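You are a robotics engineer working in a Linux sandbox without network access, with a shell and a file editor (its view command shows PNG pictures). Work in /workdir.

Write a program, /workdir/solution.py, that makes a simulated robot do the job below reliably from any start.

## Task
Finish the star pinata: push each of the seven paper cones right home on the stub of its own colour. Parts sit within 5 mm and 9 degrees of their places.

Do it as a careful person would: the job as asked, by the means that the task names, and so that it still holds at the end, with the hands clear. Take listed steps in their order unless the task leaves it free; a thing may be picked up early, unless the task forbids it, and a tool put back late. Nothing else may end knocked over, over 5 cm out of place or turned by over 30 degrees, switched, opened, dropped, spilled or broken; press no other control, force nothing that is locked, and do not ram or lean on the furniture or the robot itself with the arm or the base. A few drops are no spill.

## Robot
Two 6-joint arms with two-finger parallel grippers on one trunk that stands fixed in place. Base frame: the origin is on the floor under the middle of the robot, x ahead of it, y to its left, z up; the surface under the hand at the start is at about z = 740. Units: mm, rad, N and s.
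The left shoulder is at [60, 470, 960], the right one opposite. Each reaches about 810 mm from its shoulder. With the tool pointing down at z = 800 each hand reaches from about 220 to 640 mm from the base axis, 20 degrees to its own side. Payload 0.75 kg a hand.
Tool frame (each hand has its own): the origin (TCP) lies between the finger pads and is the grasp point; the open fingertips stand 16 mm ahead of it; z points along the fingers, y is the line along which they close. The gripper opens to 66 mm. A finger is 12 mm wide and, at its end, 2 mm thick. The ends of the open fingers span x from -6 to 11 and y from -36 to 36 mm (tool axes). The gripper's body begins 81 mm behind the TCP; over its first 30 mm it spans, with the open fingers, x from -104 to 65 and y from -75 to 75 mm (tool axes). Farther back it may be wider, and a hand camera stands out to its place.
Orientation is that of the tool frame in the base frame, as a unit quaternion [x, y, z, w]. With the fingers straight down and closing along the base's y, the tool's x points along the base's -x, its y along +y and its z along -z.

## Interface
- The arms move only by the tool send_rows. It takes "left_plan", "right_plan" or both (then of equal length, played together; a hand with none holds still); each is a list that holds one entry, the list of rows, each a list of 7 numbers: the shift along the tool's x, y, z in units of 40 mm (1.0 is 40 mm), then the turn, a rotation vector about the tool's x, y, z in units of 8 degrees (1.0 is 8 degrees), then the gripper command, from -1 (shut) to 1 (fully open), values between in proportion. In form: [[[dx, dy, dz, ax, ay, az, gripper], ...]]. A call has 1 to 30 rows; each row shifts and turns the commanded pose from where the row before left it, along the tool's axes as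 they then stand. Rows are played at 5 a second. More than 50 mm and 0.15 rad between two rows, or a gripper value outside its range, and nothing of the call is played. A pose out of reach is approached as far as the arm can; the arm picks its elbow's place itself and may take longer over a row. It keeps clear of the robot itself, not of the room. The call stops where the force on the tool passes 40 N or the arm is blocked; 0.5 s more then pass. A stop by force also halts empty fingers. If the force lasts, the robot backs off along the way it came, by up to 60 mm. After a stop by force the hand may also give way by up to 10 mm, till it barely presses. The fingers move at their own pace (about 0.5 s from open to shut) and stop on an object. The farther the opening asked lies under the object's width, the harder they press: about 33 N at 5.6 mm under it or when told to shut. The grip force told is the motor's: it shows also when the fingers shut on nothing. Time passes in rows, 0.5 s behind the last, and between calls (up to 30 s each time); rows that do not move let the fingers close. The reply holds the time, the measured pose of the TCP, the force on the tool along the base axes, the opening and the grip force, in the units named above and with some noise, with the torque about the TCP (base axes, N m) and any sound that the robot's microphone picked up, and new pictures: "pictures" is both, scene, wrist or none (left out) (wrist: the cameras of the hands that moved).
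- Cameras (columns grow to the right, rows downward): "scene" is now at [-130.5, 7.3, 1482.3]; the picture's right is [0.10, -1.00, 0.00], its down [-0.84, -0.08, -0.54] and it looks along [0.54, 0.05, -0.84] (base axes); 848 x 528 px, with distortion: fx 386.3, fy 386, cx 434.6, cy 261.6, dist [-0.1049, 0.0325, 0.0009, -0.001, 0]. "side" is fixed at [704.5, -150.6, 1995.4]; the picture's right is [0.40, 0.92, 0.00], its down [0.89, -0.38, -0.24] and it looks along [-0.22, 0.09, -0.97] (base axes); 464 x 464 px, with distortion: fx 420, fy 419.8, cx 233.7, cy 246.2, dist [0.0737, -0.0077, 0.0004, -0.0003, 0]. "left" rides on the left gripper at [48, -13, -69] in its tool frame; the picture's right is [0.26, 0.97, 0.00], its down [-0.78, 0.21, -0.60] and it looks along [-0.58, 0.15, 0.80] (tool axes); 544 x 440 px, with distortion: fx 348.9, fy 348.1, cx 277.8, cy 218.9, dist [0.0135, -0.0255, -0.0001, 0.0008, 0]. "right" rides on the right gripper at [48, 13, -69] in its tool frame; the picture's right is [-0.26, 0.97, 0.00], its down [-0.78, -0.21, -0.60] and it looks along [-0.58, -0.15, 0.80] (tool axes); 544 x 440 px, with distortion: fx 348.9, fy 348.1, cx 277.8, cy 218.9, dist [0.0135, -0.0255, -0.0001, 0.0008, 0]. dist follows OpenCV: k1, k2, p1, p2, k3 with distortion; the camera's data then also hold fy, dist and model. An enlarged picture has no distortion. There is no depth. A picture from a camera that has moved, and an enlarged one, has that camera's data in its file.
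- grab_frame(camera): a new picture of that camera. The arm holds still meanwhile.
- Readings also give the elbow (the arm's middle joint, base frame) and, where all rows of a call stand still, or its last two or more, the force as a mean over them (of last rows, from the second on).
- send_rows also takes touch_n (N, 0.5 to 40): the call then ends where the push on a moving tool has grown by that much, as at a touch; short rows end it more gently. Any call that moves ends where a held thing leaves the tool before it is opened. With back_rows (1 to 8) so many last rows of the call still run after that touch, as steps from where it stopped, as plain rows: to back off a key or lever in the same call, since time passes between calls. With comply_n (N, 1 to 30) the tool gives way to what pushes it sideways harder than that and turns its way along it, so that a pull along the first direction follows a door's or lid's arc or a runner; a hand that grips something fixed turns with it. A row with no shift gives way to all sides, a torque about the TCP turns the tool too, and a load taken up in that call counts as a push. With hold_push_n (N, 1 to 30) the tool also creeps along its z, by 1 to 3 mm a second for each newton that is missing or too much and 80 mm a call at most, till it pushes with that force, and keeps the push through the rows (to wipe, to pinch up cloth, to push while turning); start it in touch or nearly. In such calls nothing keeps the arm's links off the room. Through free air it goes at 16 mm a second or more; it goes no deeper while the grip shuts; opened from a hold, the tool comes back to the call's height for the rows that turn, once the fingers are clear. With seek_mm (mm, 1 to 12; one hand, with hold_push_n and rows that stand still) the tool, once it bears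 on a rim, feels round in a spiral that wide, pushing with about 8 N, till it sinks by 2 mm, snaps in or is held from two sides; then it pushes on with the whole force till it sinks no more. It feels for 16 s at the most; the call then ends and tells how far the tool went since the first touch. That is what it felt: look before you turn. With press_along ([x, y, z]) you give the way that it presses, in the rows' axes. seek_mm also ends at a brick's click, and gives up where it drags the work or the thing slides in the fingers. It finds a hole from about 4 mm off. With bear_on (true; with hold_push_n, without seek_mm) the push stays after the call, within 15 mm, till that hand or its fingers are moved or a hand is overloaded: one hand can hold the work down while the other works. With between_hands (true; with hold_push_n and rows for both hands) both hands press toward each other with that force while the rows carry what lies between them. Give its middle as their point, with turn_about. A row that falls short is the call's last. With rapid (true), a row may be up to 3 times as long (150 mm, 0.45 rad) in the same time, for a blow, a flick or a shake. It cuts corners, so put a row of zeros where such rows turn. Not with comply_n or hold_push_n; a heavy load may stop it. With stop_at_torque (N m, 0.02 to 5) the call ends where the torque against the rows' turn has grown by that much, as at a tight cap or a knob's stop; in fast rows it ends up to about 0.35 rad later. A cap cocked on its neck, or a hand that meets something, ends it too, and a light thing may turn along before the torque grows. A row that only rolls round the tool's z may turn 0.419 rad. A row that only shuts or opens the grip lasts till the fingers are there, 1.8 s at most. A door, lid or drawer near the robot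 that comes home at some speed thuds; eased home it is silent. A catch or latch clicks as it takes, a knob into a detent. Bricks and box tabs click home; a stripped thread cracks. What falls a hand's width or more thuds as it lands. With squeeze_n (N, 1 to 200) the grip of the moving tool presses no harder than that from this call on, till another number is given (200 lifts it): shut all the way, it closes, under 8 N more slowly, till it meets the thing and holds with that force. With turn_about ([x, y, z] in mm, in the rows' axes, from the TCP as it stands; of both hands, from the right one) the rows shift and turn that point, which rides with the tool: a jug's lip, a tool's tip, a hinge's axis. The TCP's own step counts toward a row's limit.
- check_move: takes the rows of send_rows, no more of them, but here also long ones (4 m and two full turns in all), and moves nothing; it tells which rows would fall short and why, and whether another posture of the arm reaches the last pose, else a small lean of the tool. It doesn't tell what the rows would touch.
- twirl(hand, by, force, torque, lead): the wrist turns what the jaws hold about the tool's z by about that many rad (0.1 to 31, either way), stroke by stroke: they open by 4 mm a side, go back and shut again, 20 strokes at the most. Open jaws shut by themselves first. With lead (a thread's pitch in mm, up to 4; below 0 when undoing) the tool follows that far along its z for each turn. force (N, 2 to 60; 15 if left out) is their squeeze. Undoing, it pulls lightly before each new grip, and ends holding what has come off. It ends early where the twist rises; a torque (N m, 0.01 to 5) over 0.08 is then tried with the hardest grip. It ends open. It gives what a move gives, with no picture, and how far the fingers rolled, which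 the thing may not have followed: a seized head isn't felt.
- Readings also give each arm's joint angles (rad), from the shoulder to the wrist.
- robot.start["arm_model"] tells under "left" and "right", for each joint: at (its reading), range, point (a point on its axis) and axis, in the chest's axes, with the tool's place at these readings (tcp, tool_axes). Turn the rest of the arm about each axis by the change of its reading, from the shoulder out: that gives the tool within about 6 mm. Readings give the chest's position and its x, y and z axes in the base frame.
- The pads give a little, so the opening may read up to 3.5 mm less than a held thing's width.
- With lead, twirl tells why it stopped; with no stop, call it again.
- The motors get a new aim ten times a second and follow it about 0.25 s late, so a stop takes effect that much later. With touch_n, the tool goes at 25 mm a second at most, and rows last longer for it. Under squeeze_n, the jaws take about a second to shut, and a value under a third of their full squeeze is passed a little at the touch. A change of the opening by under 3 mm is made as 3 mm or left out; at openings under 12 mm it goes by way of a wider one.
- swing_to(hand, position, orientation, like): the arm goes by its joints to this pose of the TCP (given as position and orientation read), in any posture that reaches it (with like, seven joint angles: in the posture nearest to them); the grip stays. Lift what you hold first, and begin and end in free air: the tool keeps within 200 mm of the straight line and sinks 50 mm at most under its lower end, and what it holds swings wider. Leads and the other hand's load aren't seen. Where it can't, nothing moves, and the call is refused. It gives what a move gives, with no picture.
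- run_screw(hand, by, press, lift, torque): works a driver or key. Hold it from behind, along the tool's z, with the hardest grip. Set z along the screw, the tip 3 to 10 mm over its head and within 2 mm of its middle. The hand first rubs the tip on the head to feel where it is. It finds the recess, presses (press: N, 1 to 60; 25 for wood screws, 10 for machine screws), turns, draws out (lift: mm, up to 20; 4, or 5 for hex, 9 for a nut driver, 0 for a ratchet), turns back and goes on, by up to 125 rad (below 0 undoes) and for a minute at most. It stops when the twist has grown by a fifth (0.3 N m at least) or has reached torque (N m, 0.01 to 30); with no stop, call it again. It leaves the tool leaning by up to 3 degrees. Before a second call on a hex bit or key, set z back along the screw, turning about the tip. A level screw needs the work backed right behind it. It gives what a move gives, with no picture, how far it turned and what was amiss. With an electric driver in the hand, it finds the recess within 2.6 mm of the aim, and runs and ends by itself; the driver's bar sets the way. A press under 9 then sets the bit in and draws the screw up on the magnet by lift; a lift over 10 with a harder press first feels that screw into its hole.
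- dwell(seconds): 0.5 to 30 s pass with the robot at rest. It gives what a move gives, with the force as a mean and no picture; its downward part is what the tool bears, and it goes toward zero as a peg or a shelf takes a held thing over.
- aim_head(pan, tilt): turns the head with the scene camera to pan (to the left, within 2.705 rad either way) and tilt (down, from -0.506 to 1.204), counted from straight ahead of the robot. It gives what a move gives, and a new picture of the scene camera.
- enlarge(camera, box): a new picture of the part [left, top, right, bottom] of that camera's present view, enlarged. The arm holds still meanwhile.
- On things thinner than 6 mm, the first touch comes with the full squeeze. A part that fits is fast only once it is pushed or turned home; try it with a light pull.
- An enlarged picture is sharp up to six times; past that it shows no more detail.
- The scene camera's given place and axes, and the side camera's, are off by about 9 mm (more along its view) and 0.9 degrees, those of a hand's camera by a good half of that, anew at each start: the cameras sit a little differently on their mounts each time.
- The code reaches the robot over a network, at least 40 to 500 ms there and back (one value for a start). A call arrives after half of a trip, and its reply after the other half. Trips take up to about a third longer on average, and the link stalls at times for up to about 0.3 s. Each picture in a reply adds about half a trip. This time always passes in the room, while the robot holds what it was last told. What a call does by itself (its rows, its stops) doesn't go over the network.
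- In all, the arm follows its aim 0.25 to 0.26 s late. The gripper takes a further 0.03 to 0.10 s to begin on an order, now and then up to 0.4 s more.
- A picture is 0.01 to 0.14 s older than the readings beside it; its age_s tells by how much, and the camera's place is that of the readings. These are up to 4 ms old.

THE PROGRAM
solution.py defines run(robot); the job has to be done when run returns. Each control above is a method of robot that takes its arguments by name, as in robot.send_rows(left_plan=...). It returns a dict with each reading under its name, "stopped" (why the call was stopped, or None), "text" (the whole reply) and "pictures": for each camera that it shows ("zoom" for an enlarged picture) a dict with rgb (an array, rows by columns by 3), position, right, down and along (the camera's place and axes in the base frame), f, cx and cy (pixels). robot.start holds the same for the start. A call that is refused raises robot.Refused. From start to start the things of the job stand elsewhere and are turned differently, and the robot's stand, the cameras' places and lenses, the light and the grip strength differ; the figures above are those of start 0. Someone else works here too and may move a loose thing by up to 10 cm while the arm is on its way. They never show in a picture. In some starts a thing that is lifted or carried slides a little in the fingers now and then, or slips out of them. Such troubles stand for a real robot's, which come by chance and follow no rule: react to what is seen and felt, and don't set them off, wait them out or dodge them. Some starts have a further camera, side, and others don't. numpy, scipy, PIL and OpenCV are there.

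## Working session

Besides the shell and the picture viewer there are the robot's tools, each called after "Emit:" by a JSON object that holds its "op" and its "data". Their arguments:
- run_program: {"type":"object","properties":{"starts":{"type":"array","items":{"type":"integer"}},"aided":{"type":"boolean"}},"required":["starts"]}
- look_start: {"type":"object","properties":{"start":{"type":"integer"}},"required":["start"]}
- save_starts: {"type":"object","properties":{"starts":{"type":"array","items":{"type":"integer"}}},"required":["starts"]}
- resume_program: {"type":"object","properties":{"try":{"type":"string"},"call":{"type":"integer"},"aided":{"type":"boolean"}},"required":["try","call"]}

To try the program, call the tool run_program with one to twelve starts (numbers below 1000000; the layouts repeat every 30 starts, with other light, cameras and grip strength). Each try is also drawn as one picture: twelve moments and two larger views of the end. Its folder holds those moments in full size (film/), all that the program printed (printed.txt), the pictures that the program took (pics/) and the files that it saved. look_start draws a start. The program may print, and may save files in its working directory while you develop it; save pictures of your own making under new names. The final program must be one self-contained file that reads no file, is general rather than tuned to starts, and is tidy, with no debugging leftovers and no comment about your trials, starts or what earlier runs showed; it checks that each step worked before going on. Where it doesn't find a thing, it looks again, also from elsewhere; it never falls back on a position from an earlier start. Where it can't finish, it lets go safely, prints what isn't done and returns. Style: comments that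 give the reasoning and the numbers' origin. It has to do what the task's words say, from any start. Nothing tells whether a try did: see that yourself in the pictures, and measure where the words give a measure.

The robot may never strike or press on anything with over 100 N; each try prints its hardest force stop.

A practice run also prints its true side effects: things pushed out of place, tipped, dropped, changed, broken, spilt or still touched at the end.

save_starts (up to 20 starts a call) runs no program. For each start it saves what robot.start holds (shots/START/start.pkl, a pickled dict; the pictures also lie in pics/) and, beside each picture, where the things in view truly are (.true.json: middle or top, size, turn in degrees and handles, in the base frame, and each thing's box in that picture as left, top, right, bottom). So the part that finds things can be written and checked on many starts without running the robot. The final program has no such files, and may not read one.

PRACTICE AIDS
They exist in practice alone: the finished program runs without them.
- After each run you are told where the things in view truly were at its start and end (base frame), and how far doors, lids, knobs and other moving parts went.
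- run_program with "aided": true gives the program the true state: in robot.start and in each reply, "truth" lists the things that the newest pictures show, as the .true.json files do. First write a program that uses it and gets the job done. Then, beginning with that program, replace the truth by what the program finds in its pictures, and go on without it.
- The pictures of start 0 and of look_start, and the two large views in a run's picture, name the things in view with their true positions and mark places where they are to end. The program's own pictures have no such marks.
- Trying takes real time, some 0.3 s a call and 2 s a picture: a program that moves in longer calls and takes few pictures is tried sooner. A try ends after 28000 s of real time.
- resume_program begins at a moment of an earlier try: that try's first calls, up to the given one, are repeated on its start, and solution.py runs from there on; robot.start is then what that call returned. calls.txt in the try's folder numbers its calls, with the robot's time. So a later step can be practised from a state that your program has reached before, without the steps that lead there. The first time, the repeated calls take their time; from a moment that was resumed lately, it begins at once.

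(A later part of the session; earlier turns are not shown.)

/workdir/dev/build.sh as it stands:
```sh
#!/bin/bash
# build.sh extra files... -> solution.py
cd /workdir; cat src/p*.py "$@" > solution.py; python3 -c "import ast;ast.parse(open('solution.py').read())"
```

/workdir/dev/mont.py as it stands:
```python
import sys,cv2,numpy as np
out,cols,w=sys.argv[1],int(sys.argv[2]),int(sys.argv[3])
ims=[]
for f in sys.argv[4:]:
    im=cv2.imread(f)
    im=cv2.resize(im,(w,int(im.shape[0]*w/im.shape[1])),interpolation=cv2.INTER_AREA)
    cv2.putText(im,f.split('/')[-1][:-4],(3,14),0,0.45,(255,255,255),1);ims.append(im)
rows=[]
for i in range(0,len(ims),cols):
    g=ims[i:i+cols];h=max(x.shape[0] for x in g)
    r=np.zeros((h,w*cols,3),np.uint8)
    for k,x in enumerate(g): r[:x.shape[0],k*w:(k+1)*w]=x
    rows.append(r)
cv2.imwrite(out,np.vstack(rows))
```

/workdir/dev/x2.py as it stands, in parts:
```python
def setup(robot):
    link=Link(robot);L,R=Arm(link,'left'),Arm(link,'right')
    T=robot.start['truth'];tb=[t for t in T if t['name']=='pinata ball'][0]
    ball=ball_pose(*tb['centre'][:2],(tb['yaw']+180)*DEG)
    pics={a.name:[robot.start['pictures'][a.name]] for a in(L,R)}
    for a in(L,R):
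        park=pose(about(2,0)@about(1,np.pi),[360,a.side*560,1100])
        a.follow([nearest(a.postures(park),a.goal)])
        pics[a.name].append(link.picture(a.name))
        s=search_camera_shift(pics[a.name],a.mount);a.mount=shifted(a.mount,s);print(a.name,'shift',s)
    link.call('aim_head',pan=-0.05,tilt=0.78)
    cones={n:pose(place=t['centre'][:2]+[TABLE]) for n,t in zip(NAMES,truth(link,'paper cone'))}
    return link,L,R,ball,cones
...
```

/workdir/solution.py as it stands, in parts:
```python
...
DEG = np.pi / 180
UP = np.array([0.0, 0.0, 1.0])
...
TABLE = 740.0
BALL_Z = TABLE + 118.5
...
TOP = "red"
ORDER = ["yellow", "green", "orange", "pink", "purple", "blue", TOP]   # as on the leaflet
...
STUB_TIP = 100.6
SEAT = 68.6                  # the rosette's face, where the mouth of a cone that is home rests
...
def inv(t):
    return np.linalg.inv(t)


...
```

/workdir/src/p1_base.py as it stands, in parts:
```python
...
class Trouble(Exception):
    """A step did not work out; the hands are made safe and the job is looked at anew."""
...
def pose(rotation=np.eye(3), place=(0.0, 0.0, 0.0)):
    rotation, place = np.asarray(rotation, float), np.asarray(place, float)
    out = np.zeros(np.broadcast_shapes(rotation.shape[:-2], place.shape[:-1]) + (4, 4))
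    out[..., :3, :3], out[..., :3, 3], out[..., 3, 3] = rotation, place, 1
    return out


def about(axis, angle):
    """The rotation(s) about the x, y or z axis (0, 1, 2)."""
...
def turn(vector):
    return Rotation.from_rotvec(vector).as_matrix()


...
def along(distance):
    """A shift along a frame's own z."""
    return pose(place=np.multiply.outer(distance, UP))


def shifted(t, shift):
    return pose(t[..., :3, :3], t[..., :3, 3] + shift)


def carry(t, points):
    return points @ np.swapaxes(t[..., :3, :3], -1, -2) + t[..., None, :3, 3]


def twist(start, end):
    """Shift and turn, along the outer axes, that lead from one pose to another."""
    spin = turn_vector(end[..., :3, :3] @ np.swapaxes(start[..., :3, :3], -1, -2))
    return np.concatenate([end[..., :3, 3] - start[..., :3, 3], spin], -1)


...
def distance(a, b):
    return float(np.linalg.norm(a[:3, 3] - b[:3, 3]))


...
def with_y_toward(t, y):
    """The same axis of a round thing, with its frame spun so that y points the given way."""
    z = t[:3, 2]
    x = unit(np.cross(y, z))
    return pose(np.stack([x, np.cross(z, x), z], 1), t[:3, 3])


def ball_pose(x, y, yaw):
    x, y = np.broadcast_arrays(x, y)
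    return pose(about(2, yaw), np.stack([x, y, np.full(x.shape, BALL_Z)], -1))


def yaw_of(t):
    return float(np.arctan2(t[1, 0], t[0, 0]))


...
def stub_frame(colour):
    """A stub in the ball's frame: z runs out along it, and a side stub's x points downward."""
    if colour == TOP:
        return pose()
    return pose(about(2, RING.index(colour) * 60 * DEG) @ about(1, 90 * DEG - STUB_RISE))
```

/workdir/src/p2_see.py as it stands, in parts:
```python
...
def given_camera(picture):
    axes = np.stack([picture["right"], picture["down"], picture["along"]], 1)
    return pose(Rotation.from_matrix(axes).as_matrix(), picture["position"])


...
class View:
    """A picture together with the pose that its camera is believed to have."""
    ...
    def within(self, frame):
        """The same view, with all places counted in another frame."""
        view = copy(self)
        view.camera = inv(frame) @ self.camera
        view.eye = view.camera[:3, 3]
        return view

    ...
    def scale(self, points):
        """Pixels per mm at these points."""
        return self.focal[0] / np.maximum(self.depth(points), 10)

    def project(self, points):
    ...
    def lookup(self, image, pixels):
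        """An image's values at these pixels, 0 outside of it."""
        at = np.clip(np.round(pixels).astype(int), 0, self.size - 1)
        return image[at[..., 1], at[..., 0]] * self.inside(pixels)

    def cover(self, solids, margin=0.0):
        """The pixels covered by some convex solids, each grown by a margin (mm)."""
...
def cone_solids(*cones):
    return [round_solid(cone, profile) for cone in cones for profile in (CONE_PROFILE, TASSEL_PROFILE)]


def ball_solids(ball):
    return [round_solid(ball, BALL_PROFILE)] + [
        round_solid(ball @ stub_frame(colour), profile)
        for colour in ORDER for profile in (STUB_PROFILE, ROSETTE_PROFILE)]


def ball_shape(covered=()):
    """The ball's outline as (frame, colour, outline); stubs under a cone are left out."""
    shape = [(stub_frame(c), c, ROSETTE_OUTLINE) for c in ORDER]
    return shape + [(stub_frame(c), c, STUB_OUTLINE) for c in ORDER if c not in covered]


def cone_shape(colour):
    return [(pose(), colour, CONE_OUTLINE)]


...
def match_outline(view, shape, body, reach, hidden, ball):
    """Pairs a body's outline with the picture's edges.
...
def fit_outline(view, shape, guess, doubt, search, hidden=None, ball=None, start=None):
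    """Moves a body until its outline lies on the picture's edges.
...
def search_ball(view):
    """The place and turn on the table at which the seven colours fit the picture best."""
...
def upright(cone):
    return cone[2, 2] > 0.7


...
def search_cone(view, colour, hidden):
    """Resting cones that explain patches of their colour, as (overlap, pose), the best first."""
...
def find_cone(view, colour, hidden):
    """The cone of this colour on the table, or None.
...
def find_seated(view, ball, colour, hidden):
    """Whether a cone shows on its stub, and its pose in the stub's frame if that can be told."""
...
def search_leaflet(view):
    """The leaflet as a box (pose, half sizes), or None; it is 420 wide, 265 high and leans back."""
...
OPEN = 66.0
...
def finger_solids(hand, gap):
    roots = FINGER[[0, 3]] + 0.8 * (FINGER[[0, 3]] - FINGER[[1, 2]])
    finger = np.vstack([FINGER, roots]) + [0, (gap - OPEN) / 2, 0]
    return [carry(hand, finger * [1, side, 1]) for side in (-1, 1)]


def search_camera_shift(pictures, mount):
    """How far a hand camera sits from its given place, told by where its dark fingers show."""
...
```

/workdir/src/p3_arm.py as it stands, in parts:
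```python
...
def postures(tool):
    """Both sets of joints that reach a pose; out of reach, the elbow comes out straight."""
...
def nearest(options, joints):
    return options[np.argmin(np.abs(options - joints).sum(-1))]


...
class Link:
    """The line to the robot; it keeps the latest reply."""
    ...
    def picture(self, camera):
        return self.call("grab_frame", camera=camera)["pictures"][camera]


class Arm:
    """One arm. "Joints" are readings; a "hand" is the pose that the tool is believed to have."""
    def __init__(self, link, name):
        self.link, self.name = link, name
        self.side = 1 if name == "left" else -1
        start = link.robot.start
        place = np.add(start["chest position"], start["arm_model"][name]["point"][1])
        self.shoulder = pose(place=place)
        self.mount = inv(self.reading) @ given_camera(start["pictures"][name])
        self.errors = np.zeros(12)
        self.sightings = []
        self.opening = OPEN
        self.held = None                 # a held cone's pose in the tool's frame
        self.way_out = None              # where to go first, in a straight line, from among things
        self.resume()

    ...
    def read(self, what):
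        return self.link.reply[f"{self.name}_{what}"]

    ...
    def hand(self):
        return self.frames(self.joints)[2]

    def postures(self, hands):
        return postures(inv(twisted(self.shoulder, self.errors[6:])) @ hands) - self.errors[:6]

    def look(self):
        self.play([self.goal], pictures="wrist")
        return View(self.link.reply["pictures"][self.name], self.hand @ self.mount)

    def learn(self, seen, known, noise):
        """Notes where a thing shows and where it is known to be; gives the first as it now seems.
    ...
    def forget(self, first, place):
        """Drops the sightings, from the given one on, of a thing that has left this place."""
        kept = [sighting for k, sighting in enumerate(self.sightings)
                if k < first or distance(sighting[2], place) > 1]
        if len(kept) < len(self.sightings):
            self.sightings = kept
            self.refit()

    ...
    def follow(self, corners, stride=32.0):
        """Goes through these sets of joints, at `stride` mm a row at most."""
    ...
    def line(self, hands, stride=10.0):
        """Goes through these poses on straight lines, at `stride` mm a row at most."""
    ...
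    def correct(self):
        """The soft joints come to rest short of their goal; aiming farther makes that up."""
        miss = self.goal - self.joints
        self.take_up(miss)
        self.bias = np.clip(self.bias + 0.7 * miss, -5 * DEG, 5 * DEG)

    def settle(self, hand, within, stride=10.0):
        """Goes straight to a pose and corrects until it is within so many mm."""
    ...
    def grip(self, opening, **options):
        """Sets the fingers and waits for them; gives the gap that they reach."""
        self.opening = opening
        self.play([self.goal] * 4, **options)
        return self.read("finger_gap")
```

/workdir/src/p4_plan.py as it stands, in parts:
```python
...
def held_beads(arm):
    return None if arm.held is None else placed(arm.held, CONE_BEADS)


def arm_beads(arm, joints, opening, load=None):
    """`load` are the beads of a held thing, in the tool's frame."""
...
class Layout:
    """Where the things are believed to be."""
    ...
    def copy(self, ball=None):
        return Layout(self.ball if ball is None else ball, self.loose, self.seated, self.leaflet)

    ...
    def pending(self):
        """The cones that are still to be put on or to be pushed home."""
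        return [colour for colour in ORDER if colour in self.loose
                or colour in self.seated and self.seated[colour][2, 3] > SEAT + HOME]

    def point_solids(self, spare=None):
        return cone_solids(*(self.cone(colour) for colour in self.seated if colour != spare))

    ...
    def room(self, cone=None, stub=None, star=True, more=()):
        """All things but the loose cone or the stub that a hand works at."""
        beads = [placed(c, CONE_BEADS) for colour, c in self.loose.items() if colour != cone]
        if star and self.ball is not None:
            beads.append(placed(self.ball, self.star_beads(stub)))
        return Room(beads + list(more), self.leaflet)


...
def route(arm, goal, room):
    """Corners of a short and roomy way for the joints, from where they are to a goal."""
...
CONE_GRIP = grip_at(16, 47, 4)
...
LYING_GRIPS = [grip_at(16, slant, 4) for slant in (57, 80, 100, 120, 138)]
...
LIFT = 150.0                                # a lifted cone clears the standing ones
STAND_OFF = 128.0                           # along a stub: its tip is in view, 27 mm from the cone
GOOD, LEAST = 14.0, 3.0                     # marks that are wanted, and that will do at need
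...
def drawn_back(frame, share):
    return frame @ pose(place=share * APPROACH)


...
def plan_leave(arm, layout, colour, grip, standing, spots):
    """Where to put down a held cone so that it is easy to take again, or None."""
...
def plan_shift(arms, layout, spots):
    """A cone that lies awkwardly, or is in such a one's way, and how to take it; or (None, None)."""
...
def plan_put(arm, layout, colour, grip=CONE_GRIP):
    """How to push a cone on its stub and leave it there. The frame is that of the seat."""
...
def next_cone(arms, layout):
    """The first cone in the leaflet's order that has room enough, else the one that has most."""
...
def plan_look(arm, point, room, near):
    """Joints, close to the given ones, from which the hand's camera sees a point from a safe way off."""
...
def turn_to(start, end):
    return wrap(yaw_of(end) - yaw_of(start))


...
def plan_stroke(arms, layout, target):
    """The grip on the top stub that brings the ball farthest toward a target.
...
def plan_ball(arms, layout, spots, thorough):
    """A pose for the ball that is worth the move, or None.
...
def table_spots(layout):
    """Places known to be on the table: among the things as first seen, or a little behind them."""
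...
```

```bash
cd /workdir && cat > src/p5_job.py <<'E'
# ------------------------------------------------------------------------------------------------
# The job
# ------------------------------------------------------------------------------------------------
CONE_SQUEEZE = 12.0      # a cone cracks at about 20 N
BALL_SQUEEZE = 30.0
BALL_LIFT = 9.0
STEPS = 45               # seven cones and a few moves of the ball, with ample room for mishaps


class Job:
    def __init__(self, robot):
        self.link = Link(robot)
        self.arms = [Arm(self.link, name) for name in ("left", "right")]
        self.layout = Layout()
        self.level = pose()          # what sets the head camera's given pose right
        self.spots = None
        self.carried = None          # the colour in a hand, the cone as it rested, and the grip
        self.target = None           # where the ball is being brought
        self.ball_placed = False     # the ball has been placed for the next cone
        self.searches = 0
        self.surveyed = {arm: 0 for arm in self.arms}     # sightings that a survey has borne out

    # -- Moving through free air ---------------------------------------------------------------

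    def go(self, arm, joints):
        others = [arm_beads(other, other.joints, OPEN, held_beads(other)) for other in self.arms if other is not arm]
        arm.follow(route(arm, joints, self.layout.room(more=others)))

    def withdraw(self, arm):
        """Lets go of all but a cone that is being carried, and gets out from among the things."""
        if arm.held is not None and arm.read("finger_gap") < 8:
            print(f"The {self.carried.colour} cone has slipped out.")
            arm.held = self.carried = None
        if arm.held is None and arm.opening < OPEN:
            arm.grip(OPEN)
        if arm.way_out is not None:
            way_out, arm.way_out = arm.way_out, None
            arm.line([way_out])

    def park(self):
        """Both hands go high up at the sides, where they hide nothing from the head."""
        for arm in self.arms:
            self.withdraw(arm)
            if np.abs(arm.goal - arm.rest).max() > 0.05:
                self.go(arm, arm.rest)

    # -- Looking with the head -----------------------------------------------------------------

    def zoom(self, wide, point, half):
        """An enlarged view of so many mm above and below a point."""
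        half = np.minimum(half * wide.scale(point) * np.array([1.6, 1.0]), wide.size / 2 - 1)
        middle = np.clip(wide.project(point), half, wide.size - 1 - half)
        box = np.round(np.r_[middle - half, middle + half]).astype(int).tolist()
        picture = self.link.call("enlarge", camera="scene", box=box)["pictures"]["zoom"]
        return View(picture, self.level @ given_camera(picture))

    def wide_view(self):
        picture = self.link.picture("scene")
        return View(picture, self.level @ given_camera(picture))

    def survey_ball(self, wide):
        """The ball's pose and a close view of it."""
        guess, _ = search_ball(wide)
        close = self.zoom(wide, guess[:3, 3] + 20 * UP, 165)
        known = self.layout.copy(guess)
        first = self.layout.ball is None
        doubt = [15, 15, 9, 0.7, 0.7, 8] if first else [15, 15, 0.5, 0.2, 0.2, 8]
        ball, share = guess, 0
        for search in (14, 4):
            known.ball, share = fit_outline(close, ball_shape(known.seated), guess, doubt, search,
                                            close.cover(known.point_solids()), "self", known.ball)
        log("ball", share)
        if share < 0.25:
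            raise Trouble("the head does not find the ball")
        ball = known.ball
        if first:
            # The ball stands upright at a known height: that tells the camera's tilt and height.
            tilt = turn(np.cross(ball[:3, 2], UP))
            self.level = pose(tilt, wide.eye - tilt @ wide.eye)
            self.level[2, 3] += BALL_Z - (self.level @ ball)[2, 3]
            ball = self.level @ ball
        return ball_pose(*ball[:2, 3], yaw_of(ball)), close.within(inv(self.level)) if first else close

    def survey_cone(self, wide, colour, layout):
        """A loose cone's pose, or None."""
        solids = ball_solids(layout.ball) + layout.point_solids()
        tried = []
        for _, guess in search_cone(wide, colour, wide.cover(solids, 4)):
            middle = (guess @ along(55))[:3, 3]
            if all(np.linalg.norm(wide.project(middle) - pixel) > 25 for pixel in tried):
                tried.append(wide.project(middle))
                close = self.zoom(wide, middle, 100)
                cone = find_cone(close, colour, close.cover(solids, 3))
                if cone is not None:
                    return cone
        # A cone that cannot be made out behind the ball is taken to be where it was last seen.
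        cone = self.layout.loose.get(colour)
        if cone is not None:
            axis = wide.project(carry(cone, np.outer(np.arange(0, 100, 5), UP)))
            if wide.lookup(wide.cover(solids, 10), axis).mean() > 0.3:
                return cone
        return None

    def survey(self):
        self.park()
        old, wide = self.layout, self.wide_view()
        ball, close = self.survey_ball(wide)
        wide = wide if old.ball is not None else wide.within(inv(self.level))
        new = Layout(ball, leaflet=old.leaflet or search_leaflet(wide))
        colours = [colour for colour in ORDER if not self.carried or colour != self.carried.colour]
        for colour in colours:
            # Only the top cone can stand in front of another one.
            hidden = close.cover(cone_solids(ball @ along(SEAT))) if TOP in old.seated and colour != TOP else None
            shows, cone = find_seated(close, ball, colour, hidden)
            if cone is not None or shows and colour in old.seated:
                new.seated[colour] = old.seated[colour] if cone is None else cone
        for colour in colours:
            cone = None if colour in new.seated else self.survey_cone(wide, colour, new)
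            if cone is not None:
                new.loose[colour] = cone
        # An arm must not learn from a thing that has moved unnoticed.
        pairs = [(cone, new.loose.get(colour)) for colour, cone in old.loose.items()] + [(old.ball, ball)]
        for arm in self.arms:
            for was, now in pairs:
                if was is not None and (now is None or np.abs(twist(was, now) * [1, 1, 1, 0, 0, 100]).max() > 6):
                    arm.forget(self.surveyed[arm], was)
            self.surveyed[arm] = len(arm.sightings)
        self.layout = new
        if self.spots is None and len(new.loose) + len(new.seated) == len(ORDER):
            self.spots = table_spots(new)

    # -- Looking with a hand -------------------------------------------------------------------

    def hidden_from(self, arm, view, spare=None, star=None):
        solids = finger_solids(arm.hand, arm.read("finger_gap")) + (star or self.layout).point_solids(spare)
        if arm.held is not None:
            solids += cone_solids(arm.hand @ arm.held)
        return view.cover(solids, 1)

    def see_ball(self, arm, view, guess, doubt, start=None):
        """The ball as the hand's camera shows it, or None. `doubt` is in mm."""
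        ball, share = guess if start is None else start, 0
        turns = [0.25 * doubt, 0.25 * doubt, 0.4 * doubt]
        for search in (1.5 * doubt, 3):
            hidden = self.hidden_from(arm, view, star=self.layout.copy(ball))
            ball, share = fit_outline(view, ball_shape(self.layout.seated), guess, [doubt] * 3 + turns,
                                      search, hidden, "self", ball)
        log("see_ball", arm, view, guess, ball, share, hidden)
        return ball if share > 0.3 else None

    def see_cone(self, arm, view, colour, guess, doubt, start=None):
        """A loose or seated cone as the hand's camera shows it, or None."""
        cone, share = fit_outline(view, cone_shape(colour), guess, [doubt] * 3 + [0.3 * doubt] * 3, 1.5 * doubt,
                                  self.hidden_from(arm, view, colour), self.layout.ball, start)
        log("see_cone", arm, view, guess, cone, share, colour)
        return with_y_toward(cone, guess[:3, 1]) if share > 0.35 else None

    def see_held(self, arm):
        """Measures how the cone sits in the fingers, where it may slide and pivot. Gives the view."""
        view = arm.look()
        if arm.read("finger_gap") < 8:
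            raise Trouble(f"the {arm.name} hand is empty")
        own = view.within(arm.hand @ arm.held)
        for search in (4, 14):
            cone, share = fit_outline(own, cone_shape(self.carried.colour), pose(), [5, 1.5, 5, 2, 10, 1], search)
            if share > 0.4:
                break
        log("see_held", arm, view, cone, share, self.carried.colour)
        if share < 0.3:
            self.carried = self.carried._replace(grip=None)
            raise Trouble("the cone cannot be made out in the fingers")
        arm.held = with_y_toward(arm.held @ cone, [0, 1, 0])
        return view

    def look_ahead(self, arm, colour, known, near):
        """Looks at a cone, or at the ball, from a safe way off: is it still there?

        The arm learns its errors from it. Gives the thing's pose as the arm now sees it.
        """
        point = (known @ along(30))[:3, 3]
        self.go(arm, plan_look(arm, point, self.layout.room(), near))
        view = arm.look() if arm.held is None else self.see_held(arm)
        seen = self.see_cone(arm, view, colour, known, 9) if colour else self.see_ball(arm, view, known, 9)
        if seen is None:
            raise Trouble(f"the {f'{colour} cone' if colour else 'ball'} is not where it was")
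        if not colour:
            seen = arm.learn(seen, known, [2, 2, 2, 0.7, 0.7, 1])
        elif upright(known) and colour in self.layout.loose:
            seen = arm.learn(seen, known, [3, 3, 2, 1.5, 1.5, 90])
        if distance(seen, known) > 15:
            raise Trouble(f"the {f'{colour} cone' if colour else 'ball'} has moved")
        return seen

    def calibrate(self, arm):
        """Three views of the ball, with the wrist turned differently, tell an arm's errors."""
        ball = self.layout.ball
        for roll, pitch in ((0, 1.0), (0.9, 0.7), (-0.9, 0.7)):
            near = np.r_[np.arctan2(*(ball[:2, 3] - arm.shoulder[:2, 3])[::-1]), 0, 1.5, roll, pitch, -roll / 2]
            self.go(arm, plan_look(arm, ball[:3, 3], self.layout.room(), near))
            view = arm.look()
            seen = self.see_ball(arm, view, ball, 20, None if arm.sightings else search_ball(view)[0])
            if seen is not None:
                arm.learn(seen, ball, [2, 2, 2, 0.7, 0.7, 1])
        if len(arm.sightings) < 2:
            raise Trouble(f"the {arm.name} hand does not find the ball")

    def search(self, missing):
        """The head does not see these cones: the hands look over the table, from place to place."""
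        self.searches += 1
        ball = self.layout.ball[:3, 3]
        points = [ball + [120, 0, -100], ball + [0, 100, -100], ball + [0, -100, -100]]
        for point in points + [np.array([x, y, TABLE]) for y in (200, 450, -450, -200) for x in (300, 550)]:
            arm = self.arms[int(point[1] < 0)]
            for other in self.arms:
                if other is not arm:
                    self.go(other, other.rest)
            near = np.r_[np.arctan2(*(point[:2] - arm.shoulder[:2, 3])[::-1]), 0, 1.5, 0, 1.2, 0]
            self.go(arm, plan_look(arm, point, self.layout.room(), near))
            view = arm.look()
            hidden = self.hidden_from(arm, view) | view.cover(ball_solids(self.layout.ball), 4)
            for colour in missing:
                cone = find_cone(view, colour, hidden)
                if cone is not None:
                    self.layout.loose[colour] = cone
                    return

    # -- Handling ------------------------------------------------------------------------------

    def reach(self, plan, colour):
        """Brings the open fingers round a cone or, with no colour, the top stub.

        Gives the plan's frame as the hand has seen it.
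        """
        arm = plan.arm
        known = plan.frame if colour else self.layout.ball
        if colour in self.layout.seated:
            known = with_y_toward(self.layout.cone(colour), plan.frame[:3, 1])
        spin = pose() if colour else inv(known) @ plan.frame
        seen = self.look_ahead(arm, colour, known, plan.joints)
        self.go(arm, nearest(arm.postures(drawn_back(seen @ spin, 1) @ plan.grip), plan.joints))
        for share, doubt in ((1, 5), (0.45, 3)):
            arm.settle(drawn_back(seen @ spin, share) @ plan.grip, 3)
            view = arm.look()
            closer = self.see_cone(arm, view, colour, seen, doubt) if colour else self.see_ball(arm, view, seen, doubt)
            if closer is None or distance(closer, seen) > 12:
                raise Trouble(f"the {f'{colour} cone' if colour else 'ball'} is no longer before the hand")
            seen = closer
            arm.way_out = drawn_back(seen @ spin, 1) @ plan.grip
        arm.settle(seen @ spin @ plan.grip, 1.6, 6)
        if distance(arm.hand, seen @ spin @ plan.grip) > 5:
            raise Trouble(f"the {arm.name} arm falls short")
        return seen @ spin

    def grasp(self, plan, colour):
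        arm, cone = plan.arm, self.layout.cone(colour)
        frame = self.reach(plan, colour)
        gap = arm.grip(0, squeeze_n=CONE_SQUEEZE)
        if not 18 < gap < 50:
            raise Trouble(f"the fingers have closed to {gap} mm, not on the {colour} cone")
        arm.held = inv(plan.grip)
        self.carried = Carried(colour, cone, plan.grip)
        self.layout.loose.pop(colour, None)
        self.layout.seated.pop(colour, None)
        return frame

    def take(self, plan, colour):
        arm = plan.arm
        arm.way_out = shifted(self.grasp(plan, colour), LIFT * UP) @ plan.grip
        self.withdraw(arm)
        self.see_held(arm)

    def let_go(self, arm, frame):
        """Opens the fingers and draws them back from a cone that stays in this frame."""
        arm.way_out = drawn_back(frame, 1) @ arm.held_by(frame)
        arm.held = self.carried = None
        self.withdraw(arm)

    def put_down(self, arm):
        colour, cone, grip = self.carried
        grip = inv(arm.held) if grip is None else grip
        plan = plan_leave(arm, self.layout, colour, grip, upright(cone), self.spots)
        if plan is None:
            raise Trouble(f"there is no room to put down the {colour} cone")
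        above = shifted(plan.frame, LIFT * UP) @ grip
        self.go(arm, nearest(arm.postures(above), plan.joints))
        self.see_held(arm)
        # However it sits in the fingers, the cone comes down until its lowest point is on the table.
        lowest = np.vstack(cone_solids(plan.frame @ grip @ arm.held))[:, 2].min()
        frame = shifted(plan.frame, max(TABLE - lowest, -2) * UP)
        arm.way_out = above
        arm.settle(shifted(frame, 12 * UP) @ grip, 3)
        arm.line([shifted(frame, -2 * UP) @ grip], 3)
        arm.way_out = drawn_back(frame, 1) @ grip
        arm.held = self.carried = None
        self.withdraw(arm)
        self.layout.loose[colour] = plan.frame

    def put_on(self, plan):
        """Slides the carried cone on its stub. The plan's frame is that of the seat."""
        arm, colour = plan.arm, self.carried.colour
        seat = inv(self.layout.ball) @ plan.frame

        def hand_at(place):
            return ball @ seat @ along(place - SEAT) @ inv(arm.held)

        ball = self.look_ahead(arm, None, self.layout.ball, plan.joints)
        self.go(arm, nearest(arm.postures(hand_at(STAND_OFF)), plan.joints))
        for place, doubt in ((STAND_OFF, 4), (STUB_TIP + 13, 2.5)):
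            arm.settle(hand_at(place), 2.5, 6)
            closer = self.see_ball(arm, self.see_held(arm), ball, doubt)
            ball = ball if closer is None else closer
            arm.way_out = hand_at(STAND_OFF)
        if closer is None:
            raise Trouble(f"the {colour} stub is not before the cone")
        arm.settle(hand_at(STUB_TIP + 4), 1.6, 5)
        arm.line([hand_at(STUB_TIP - 8)], 3)
        self.push_home(arm, ball, seat)

    def push_home(self, arm, ball, seat):
        """Pushes the carried cone along its stub until it is seen on the rosette, and lets go.

        A cone slides on with hardly any force and the ball gives way to some 7 N. The arm yields
        by 1.3 mm for each newton, so each push is aimed only 2.5 mm beyond the seat.
        """
        colour = self.carried.colour
        for _ in range(4):
            closer = self.see_ball(arm, self.see_held(arm), ball, 2)
            ball = ball if closer is None else closer
            cone = inv(ball @ seat) @ arm.hand @ arm.held
            log("push", arm, colour, cone)
            if np.linalg.norm(cone[:2, 3]) > 6 or cone[2, 3] > STUB_TIP - SEAT - 1:
                raise Trouble(f"the {colour} cone has caught on its stub")
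            arm.line([shifted(arm.frames(arm.goal)[2], -(max(cone[2, 3], 0) + 2.5) * (ball @ seat)[:3, 2])], 3)
            if cone[2, 3] < 1.5:
                break
        arm.way_out = drawn_back(ball @ seat, 1) @ inv(arm.held)
        arm.held = self.carried = None
        self.layout.seated[colour] = along(SEAT)
        self.withdraw(arm)

    def push_again(self, plan, colour):
        arm, rest = plan.arm, self.layout.seated[colour]
        seat = inv(self.layout.ball) @ plan.frame
        frame = self.grasp(plan, colour)
        try:
            self.push_home(arm, frame @ along(SEAT - rest[2, 3]) @ inv(seat), seat)
        except Trouble:
            arm.held = self.carried = None
            self.layout.seated[colour] = rest
            raise

    def move_ball(self, plan, path):
        """Takes the ball by its top stub and carries it, just clear of the table, along a path."""
        arm = plan.arm
        frame = self.reach(plan, None)
        gap = arm.grip(0, squeeze_n=BALL_SQUEEZE)
        if not 24 < gap < 38:
            raise Trouble(f"the fingers have closed to {gap} mm, not on the top stub")
        frames = frame @ inv(plan.frame) @ path @ inv(path[0]) @ plan.frame
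        unloaded = arm.bias
        try:
            arm.settle(shifted(frames[0], BALL_LIFT * UP) @ plan.grip, 4, 3)
            for frame in frames[::-3][::-1]:
                arm.line([shifted(frame, BALL_LIFT * UP) @ plan.grip], 6)
                arm.correct()
                log("carry", arm)
        finally:
            # The table takes over the weight before the fingers open, or the arm would spring up.
            frame = arm.frames(arm.goal)[2] @ inv(plan.grip)
            frame[2, 3] = frames[0][2, 3]
            arm.way_out = drawn_back(frame, 1) @ plan.grip
            self.layout.ball = frame @ inv(plan.frame) @ path[0]
        arm.line([frame @ plan.grip], 2)
        for bias in np.linspace(arm.bias, unloaded, 4)[1:]:
            arm.bias = bias
            arm.line([frame @ plan.grip])
        self.withdraw(arm)

    # -- Deciding ------------------------------------------------------------------------------

    def deliver(self, arm):
        """Puts on the carried cone or, if that cannot be done as it is held, puts it down."""
        colour, _, grip = self.carried
        if grip is CONE_GRIP or grip is LYING_GRIPS[0]:
            slid = twist(inv(grip), arm.held)
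            plan = plan_put(arm, self.layout, colour, inv(arm.held))
            if plan.mark > 0 and np.linalg.norm(slid[:3]) < 10 and np.linalg.norm(slid[3:]) < 15 * DEG:
                self.put_on(plan)
                self.ball_placed = False
                return
        self.put_down(arm)

    def missing(self):
        present = [*self.layout.loose, *self.layout.seated, *(self.carried[:1] if self.carried else ())]
        return [colour for colour in ORDER if colour not in present]

    def step(self):
        """Does the next thing. Tells whether there was any."""
        for arm in self.arms:
            if arm.held is not None:
                self.deliver(arm)
                return True
        if self.missing() and self.searches < 3:
            self.search(self.missing())
        if self.spots is None:
            self.spots = table_spots(self.layout)
        if not self.layout.pending():
            return False
        for arm in self.arms:
            if len(arm.sightings) < 2:
                self.calibrate(arm)
                return True
        arms, layout = self.arms, self.layout
        if self.target is not None and self.bring_ball():
            return True
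        colour, plan = next_cone(arms, layout)
        if TOP not in layout.seated and (plan is None or not self.ball_placed and (plan.mark < GOOD or not layout.seated)):
            self.target = plan_ball(arms, layout, self.spots, False)
            if self.target is not None and self.bring_ball():
                return True
        if plan is not None:
            log("plan", colour, plan)
            if colour in layout.seated:
                self.push_again(plan, colour)
            else:
                self.take(plan, colour)
                self.deliver(plan.arm)
            return True
        colour, plan = plan_shift(arms, layout, self.spots)
        if plan is not None:
            self.take(plan, colour)
            self.put_down(plan.arm)
            return True
        self.target = None if TOP in layout.seated else plan_ball(arms, layout, self.spots, True)
        return self.target is not None and self.bring_ball()

    def bring_ball(self):
        """Moves the ball toward its target. Tells whether there was a move to make."""
        self.ball_placed = True
        there = distance(self.layout.ball, self.target) < 12 and abs(turn_to(self.layout.ball, self.target)) < 5 * DEG
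        stroke = None if there else plan_stroke(self.arms, self.layout, self.target)
        if stroke is None:
            self.target = None
            return False
        log("stroke", self.target, *stroke)
        self.move_ball(*stroke)
        if distance(stroke[1][-1], self.target) < 1 and abs(turn_to(stroke[1][-1], self.target)) < DEG:
            self.target = None
        return True

    def prepare(self):
        """Parks the arms, finds how the hands' cameras are mounted, and turns the head to the table."""
        self.park()
        for arm in self.arms:
            pictures = [self.link.robot.start["pictures"][arm.name], self.link.picture(arm.name)]
            arm.mount = shifted(arm.mount, search_camera_shift(pictures, arm.mount))
        self.link.call("aim_head", pan=-0.05, tilt=0.78)


Carried = namedtuple("Carried", "colour cone grip")


def run(robot):
    job = Job(robot)
    job.prepare()
    for _ in range(STEPS):
        try:
            job.survey()
            if not job.step():
                break
        except Trouble as trouble:
            print(f"Trouble: {trouble}.")
    undone = [colour for colour in ORDER if colour not in job.layout.seated or colour in job.layout.pending()]
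    print(f"Not done: the {', '.join(undone)} cone(s)." if undone else "All seven cones are home.")
E
python3 - <<'E'
p='/workdir/src/p3_arm.py';s=open(p).read()
s=s.replace('''        self.sightings = []
''','''        self.sightings = []
        self.rest = nearest(self.postures(pose(about(1, np.pi), [360, 560 * self.side, 1100])), [0, 0, 1.5, 0, 1.5, 0])
''',1)
open(p,'w').write(s)
p='/workdir/src/p5_job.py';s=open(p).read()
a=s.index('    def let_go(');b=s.index('    def put_down')
s=s[:a]+s[b:]
open(p,'w').write(s)
E
cat > dev/hook.py <<'E'

# ---------------- dev hooks (not in final) ----------------
import time as _time
np.set_printoptions(precision=1,suppress=True,linewidth=220)
NAMES='pink yellow green orange blue purple red'.split()
_S={'n':0,'job':None,'calls':0}
def truth(link,name):
    return [t for t in link.reply.get('truth') or [] if t['name']==name]
def draw(view,name,bodies,hid=None):
    im=np.ascontiguousarray(view.rgb[:,:,::-1]).astype(np.uint8)
    if hid is not None:
        cs,_=cv2.findContours(hid,cv2.RETR_LIST,cv2.CHAIN_APPROX_SIMPLE);cv2.drawContours(im,cs,-1,(90,90,90),1)
    for shape,body,hidden,ball in bodies:
        P,N,o,f,n=match_outline(view,shape,body,4,hidden,ball)
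        for u,ok in zip(view.project(P),f):
            cv2.circle(im,tuple(int(x) for x in np.round(u)),1,(255,255,255) if ok else (255,255,0),-1)
    cv2.imwrite(f"v{_S['calls']:03d}_{name}.jpg",im)
def true_ball(link):
    t=truth(link,'pinata ball')
    return ball_pose(*t[0]['centre'][:2],(t[0]['yaw']+180)*DEG) if t else None
def rel_truth(link,name):
    Bt=true_ball(link)
    if Bt is None:return ''
    o=[(carry(inv(Bt@stub_frame(name)),np.array([t['centre']]))[0]-[0,0,60.5+SEAT],t['tilt']) for t in truth(link,'paper cone')]
    return 'true %s %s'%min(o,key=lambda x:np.linalg.norm(x[0])) if o else ''
def log(what,*a):
    job=_S['job'];link=job.link;t=f"c{_S['calls']} t{link.reply['time']:.0f} {what}"
    def d(g,s):
        x=twist(g,s);return f'{x[:3]} {x[3:]/DEG}'
    if what=='see_ball':
        arm,view,guess,ball,share,hid=a;print(t,f'{share:.2f}',d(guess,ball));draw(view,'ball',[(ball_shape(job.layout.seated),ball,hid,ball)],hid)
    elif what=='see_cone':
        arm,view,guess,cone,share,c=a;print(t,c,f'{share:.2f}',d(guess,cone));draw(view,c,[(cone_shape(c),cone,None,None)])
    elif what=='see_held':
        arm,view,cone,share,c=a;g=job.carried.grip
        print(t,c,f'{share:.2f}',d(pose(),(CONE_GRIP if g is None else g)@arm.held@cone),'gap',arm.read('finger_gap'));draw(view,'held',[(cone_shape(c),arm.hand@arm.held@cone,None,None)])
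    elif what=='push':
        arm,c,cone=a;print(t,c,cone[:3,3],cone[:2,2]/DEG,'lag',twist(arm.hand,arm.frames(arm.goal)[2])[:3],'F',arm.read('wrist_force'),rel_truth(link,c))
    elif what=='carry':
        arm,=a;print(t,'lag',twist(arm.hand,arm.frames(arm.goal)[2])[:3],'bias',arm.bias/DEG,'F',arm.read('wrist_force'),arm.read('finger_gap'))
    elif what=='plan':
        c,p=a;print(t,c,p.arm.name,f'{p.mark:.0f}',p.joints/DEG)
    elif what=='stroke':
        tg,p,path=a;print(t,p.arm.name,'to',tg[:2,3],round(yaw_of(tg)/DEG),len(path),p.joints/DEG)
    else:print(t,*a)
_init=Job.__init__
def init(self,robot):
    _S.update(job=self,calls=0);_init(self,robot)
Job.__init__=init
_call=Link.call
def call(self,*a,**k):
    r=_call(self,*a,**k);_S['calls']+=1
    for l in r['text'].split('\n'):
        if 'heard' in l:print('c%d'%_S['calls'],l)
    return r
Link.call=call
_survey=Job.survey
def survey(self):
    _survey(self);L=self.layout
    print(f"c{_S['calls']} t{self.link.reply['time']:.0f} SURVEY ball",L.ball[:2,3],round(yaw_of(L.ball)/DEG,1),'loose',' '.join(f"{c[:2]}{'' if upright(p) else 'L%d'%(np.arctan2(p[1,2],p[0,2])/DEG)}({p[0,3]:.0f},{p[1,3]:.0f})" for c,p in L.loose.items()),
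      'seated',' '.join(f"{c[:2]}{p[:3,3]-[0,0,SEAT]}{p[:2,2]/DEG}" for c,p in L.seated.items()),'missing',self.missing(),'leaf',None if L.leaflet is None else L.leaflet[0][:2,3].round())
    if 'truth' in self.link.reply:
        self.link.picture('scene');B=true_ball(self.link)
        if B is not None:print('    true ball',B[:2,3],round(yaw_of(B)/DEG),' '.join(f'{c[:2]} {rel_truth(self.link,c)[5:]}' for c in L.seated))
Job.survey=survey
_refit=Arm.refit
def refit(self):
    _refit(self);print('      errors',self.name,len(self.sightings),self.errors[:6]/DEG,self.errors[6:9],self.errors[9:]/DEG)
Arm.refit=refit
E
dev/build.sh dev/hook.py
```

```text
(no output)
```

Emit:
{"op": "run_program", "data": {"starts": [3], "aided": true}}

```text
start 3: the program ran to its end; ended at 1310 s after 814 calls; force stops 0; side effects: none; picture: runs/014_start3/film.png
truly, at the start (base frame, mm): pinata ball middle [407.0, 12.0, 849.0], turned 63.0 degrees; paper cone middle [376.0, -346.0, 801.0], turned -88.0 degrees; paper cone middle [330.0, 452.0, 801.0], turned 9.0 degrees; paper cone middle [371.0, -235.0, 801.0], turned 174.0 degrees; paper cone middle [540.0, -192.0, 801.0], turned -136.0 degrees; paper cone middle [267.0, 273.0, 801.0], turned -39.0 degrees; paper cone middle [366.0, 301.0, 801.0], turned -163.0 degrees; paper cone middle [269.0, 190.0, 801.0], turned -144.0 degrees
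truly, at the end (base frame, mm): pinata ball middle [407.0, 6.0, 849.0], turned 152.0 degrees; paper cone middle [376.0, -346.0, 801.0], turned -88.0 degrees; paper cone middle [330.0, 452.0, 801.0], turned 9.0 degrees; paper cone middle [371.0, -235.0, 801.0], turned 174.0 degrees; paper cone middle [540.0, -192.0, 801.0], turned -136.0 degrees; paper cone middle [267.0, 273.0, 801.0], turned -39.0 degrees; paper cone middle [366.0, 301.0, 801.0], turned -163.0 degrees; paper cone middle [269.0, 190.0, 801.0], turned -144.0 degrees; steamer lid middle [395.0, 825.0, 766.0], turned -90.0 degrees
.2 -0.4 -0.2]
c742 t1192 see_cone yellow 0.00 [0. 0. 0.] [0. 0. 0.]
Trouble: the yellow cone is no longer before the hand.
c746 t1201 ball 0.7774647887323943
c753 t1201 SURVEY ball [399.6  11.1] -28.1 loose ye(325,457) gr(365,-229) or(533,-186) pi(370,-340) pu(360,306) bl(262,278) re(264,195) seated  missing [] leaf [ 761. -384.]
    true ball [407.   6.] -28 
c754 t1201 plan yellow left 29 [ 36.8  28.1 135.8 126.2 -57.8 -17.1]
c757 t1216 see_cone yellow 0.45 [-1.9 -1.7 -2.8] [ 0.6 -0.2  0. ]
      errors left 40 [-1.3  1.4 -1.8  0.5  0.1 -1.5] [-2.9 19.  15.2] [ 2.2 -0.4 -0.2]
c760 t1221 see_cone yellow 0.00 [0. 0. 0.] [0. 0. 0.]
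Trouble: the yellow cone is no longer before the hand.
c764 t1231 ball 0.7774647887323943
c771 t1231 SURVEY ball [399.6  11.1] -28.1 loose ye(325,457) gr(365,-229) or(533,-186) pi(370,-340) pu(360,306) bl(262,278) re(264,195) seated  missing [] leaf [ 761. -384.]
    true ball [407.   6.] -28 
c772 t1231 plan yellow left 29 [ 36.8  28.1 135.9 126.1 -57.8 -17.1]
c775 t1245 see_cone yellow 0.44 [-1.2 -0.7 -1.5] [ 0.5 -0.1 -0. ]
      errors left 41 [-1.3  1.4 -1.8  0.5  0.  -1.5] [-2.9 19.1 15.3] [ 2.2 -0.5 -0.2]
c778 t1251 see_cone yellow 0.00 [-6.2 -0.7 -4.2] [-0.2 -0.  -0. ]
Trouble: the yellow cone is no longer before the hand.
c782 t1260 ball 0.7763713080168776
c789 t1260 SURVEY ball [399.6  11.1] -28.1 loose ye(325,457) gr(365,-229) or(533,-186) pi(370,-340) pu(360,306) bl(262,278) re(264,195) seated  missing [] leaf [ 761. -384.]
    true ball [407.   6.] -28 
c790 t1260 plan yellow left 29 [ 36.8  28.1 135.9 126.1 -57.8 -17. ]
c793 t1275 see_cone yellow 0.43 [-1.1 -0.8 -1.4] [ 0.4 -0.   0. ]
      errors left 42 [-1.3  1.4 -1.8  0.4  0.  -1.5] [-2.9 19.2 15.4] [ 2.2 -0.5 -0.2]
c796 t1280 see_cone yellow 0.00 [0. 0. 0.] [0. 0. 0.]
Trouble: the yellow cone is no longer before the hand.
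c800 t1290 ball 0.776056338028169
c807 t1290 SURVEY ball [399.6  11.1] -28.1 loose ye(325,457) gr(365,-229) or(533,-186) pi(370,-340) pu(360,306) bl(262,278) re(264,195) seated  missing [] leaf [ 761. -384.]
    true ball [407.   6.] -28 
c808 t1290 plan yellow left 29 [ 36.8  28.1 135.9 126.1 -57.7 -17. ]
c811 t1304 see_cone yellow 0.44 [-0.9 -0.4 -1.9] [ 0.8 -0.1 -0. ]
      errors left 43 [-1.3  1.5 -1.8  0.4  0.  -1.5] [-3.  19.2 15.5] [ 2.2 -0.5 -0.2]
c814 t1310 see_cone yellow 0.00 [-7.5  0.  -3.6] [-0.1 -0.4 -0. ]
Trouble: the yellow cone is no longer before the hand.
Not done: the yellow, green, orange, pink, purple, blue, red cone(s).
```

```bash
cd /workdir && r=runs/014_start3; head -62 $r/printed.txt | cut -c1-220; python3 dev/mont.py /tmp/m.jpg 4 480 $(ls $r/v*.jpg | head -12)
```

```text
c7 t10 ball 0.782051282051282
c14 t10 SURVEY ball [399.8  17.8] -117.1 loose ye(325,457) gr(365,-229) or(533,-186) pi(370,-340) pu(360,306) bl(262,278) re(264,195) seated  missing [] leaf [ 761. -384.]
    true ball [407.  12.] -117 
c17 t21 see_ball 0.78 [  1.5 -11.7   1. ] [-1.4  0.8 -0.5]
      errors left 1 [-0.2 -0.4  0.5  1.1  0.7 -0.3] [-3.1  1.1  0.3] [ 0.1 -0.2 -0. ]
c19 t25 see_ball 0.73 [ 2.3  2.1 -0.4] [0.3 0.3 0.1]
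      errors left 2 [-0.5 -0.4  0.5  1.5  0.6 -0.8] [-3.9  1.7 -0. ] [ 0.  -0.1 -0.1]
c21 t30 see_ball 0.68 [ 0.3 -0.3  0. ] [0.4 0.  0.1]
      errors left 3 [-0.5 -0.4  0.6  1.5  0.5 -0.8] [-3.9  1.9 -0.6] [-0.1 -0.1 -0.1]
c24 t34 ball 0.782051282051282
c31 t34 SURVEY ball [399.7  17.7] -117.1 loose ye(325,457) gr(365,-229) or(533,-186) pi(370,-340) pu(360,306) bl(262,278) re(264,195) seated  missing [] leaf [ 761. -384.]
    true ball [407.  12.] -117 
c34 t45 see_ball 0.69 [11.   1.3  8.7] [ 2.  -0.5 -1.5]
      errors right 1 [ 0.7  0.3  0.3 -0.6  1.  -0.4] [-0.2  1.1  2.1] [-0.1 -0.   0.1]
c36 t48 see_ball 0.69 [-0.1  0.1 -0.1] [ 0.3 -0.1 -0. ]
      errors right 2 [ 0.7  0.4  0.2 -0.6  1.1 -0.4] [-0.   1.5  2.6] [-0.1 -0.   0.1]
c38 t51 see_ball 0.73 [-0.4  1.1  1.5] [ 0.5 -0.   0.2]
      errors right 3 [ 0.4  0.4  0.1 -0.3  1.4 -0.8] [-0.2  2.6  2.2] [-0.2 -0.2  0.1]
c41 t56 ball 0.782051282051282
c48 t56 SURVEY ball [399.7  17.7] -117.1 loose ye(325,457) gr(365,-229) or(533,-186) pi(370,-340) pu(360,306) bl(262,278) re(264,195) seated  missing [] leaf [ 761. -384.]
    true ball [407.  12.] -117 
c49 t56 stroke left to [399.7  17.7] -30 25 [-40.2  28.5  68.1 -24.4  71.7  67.1]
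c51 t74 see_ball 0.67 [-0.2 -2.   0.6] [ 0.1  0.1 -0. ]
      errors left 4 [-0.4 -0.2  0.2  1.6  0.6 -0.6] [-5.6  3.  -0.7] [-0.1  0.  -0. ]
c57 t81 see_ball 0.72 [0.7 0.1 0.6] [-0.  -0.2  0.1]
c59 t84 see_ball 0.69 [-0.1 -0.5  0. ] [-0.1  0.1 -0. ]
c68 t94 carry lag [-0.7  0.5  2.4] bias [ 0.  -1.8 -0.1 -1.1 -0.8  0.2] F [-0.9, 1.8, -13.7] 32.2
c69 t96 carry lag [0.1 2.3 9. ] bias [ 0.  -2.6  0.1 -0.6 -0.7 -0.5] F [11.9, -12.0, -7.0] 32.2
c70 t98 carry lag [1.3 1.4 9. ] bias [ 0.1 -3.2 -0.  -0.3 -0.5 -1. ] F [13.2, -15.2, -6.4] 32.2
c71 t100 carry lag [1.5 1.9 9. ] bias [ 0.2 -3.8 -0.1 -0.  -0.3 -1.3] F [15.1, -17.9, -5.9] 32.2
c72 t102 carry lag [0.8 1.9 9.1] bias [ 0.3 -4.6  0.3 -0.2 -0.5 -0.9] F [15.5, -21.1, -8.2] 32.2
c73 t104 carry lag [-1.3 -0.6  8.7] bias [ 0.2 -5.   0.3 -0.1 -0.4 -0.9] F [14.1, -19.4, -11.8] 32.2
c74 t106 carry lag [ 1.3 -5.1  8.9] bias [ 0.  -5.  -0.4  0.2 -0.6 -0.5] F [5.6, -4.6, -18.0] 32.2
c75 t108 carry lag [ 1.  -2.1 -9.9] bias [-0.1 -4.1 -0.7  0.3 -0.7 -0.4] F [-0.2, -0.1, -16.6] 32.2
c76 t110 carry lag [  1.2  -1.2 -21.7] bias [-0.  -2.5 -0.7  0.4 -0.9 -0.3] F [-5.5, 10.3, -16.1] 32.2
c85 t125 ball 0.7774647887323943
c92 t125 SURVEY ball [399.6  11.1] -28.1 loose ye(325,457) gr(365,-229) or(533,-186) pi(370,-340) pu(360,306) bl(262,278) re(264,195) seated  missing [] leaf [ 761. -384.]
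    true ball [407.   6.] -28 
c93 t125 plan yellow left 29 [ 38.3  25.6 131.8 130.2 -60.6 -22.4]
Trouble: the left arm has not come to the posture that was planned.
c98 t142 ball 0.776056338028169
c105 t142 SURVEY ball [399.6  11.1] -28.1 loose ye(325,457) gr(365,-229) or(533,-186) pi(370,-340) pu(360,306) bl(262,278) re(264,195) seated  missing [] leaf [ 761. -384.]
    true ball [407.   6.] -28 
c106 t142 plan yellow left 29 [ 38.3  25.6 131.8 130.2 -60.6 -22.4]
c109 t156 see_cone yellow 0.45 [-12.9 -14.5 -12.7] [-1.3  0.2 -0. ]
      errors left 5 [-1.2  0.1 -0.7  1.   0.4 -1.5] [-1.4 12.1  6.5] [ 1.4 -0.1 -0.1]
c112 t162 see_cone yellow 0.00 [0. 0. 0.] [0. 0. 0.]
Trouble: the yellow cone is no longer before the hand.
c116 t171 ball 0.7774647887323943
c123 t171 SURVEY ball [399.6  11.1] -28.1 loose ye(325,457) gr(365,-229) or(533,-186) pi(370,-340) pu(360,306) bl(262,278) re(264,195) seated  missing [] leaf [ 761. -384.]
    true ball [407.   6.] -28 
c124 t171 plan yellow left 29 [ 38.1  27.1 134.5 128.  -59.3 -18.8]
c127 t186 see_cone yellow 0.45 [-2.8 -6.6 -6.5] [ 0.2  0.  -0. ]
      errors left 6 [-1.3  0.4 -1.   0.9  0.3 -1.7] [-1.2 14.6  9.3] [ 1.8 -0.2 -0.2]
c130 t192 see_cone yellow 0.00 [0. 0. 0.] [0. 0. 0.]
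Trouble: the yellow cone is no longer before the hand.
c134 t201 ball 0.7774647887323943
c141 t201 SURVEY ball [399.6  11.1] -28.1 loose ye(325,457) gr(365,-229) or(533,-186) pi(370,-340) pu(360,306) bl(262,278) re(264,195) seated  missing [] leaf [ 761. -384.]
    true ball [407.   6.] -28 
c142 t201 plan yellow left 29 [ 37.8  27.5 135.  127.3 -58.8 -18. ]
c145 t216 see_cone yellow 0.45 [-2.  -3.6 -3.7] [-0.1  0.4  0. ]
      errors left 7 [-1.3  0.5 -1.1  0.8  0.2 -1.7] [-1.2 15.4 10.4] [ 1.9 -0.2 -0.2]
```

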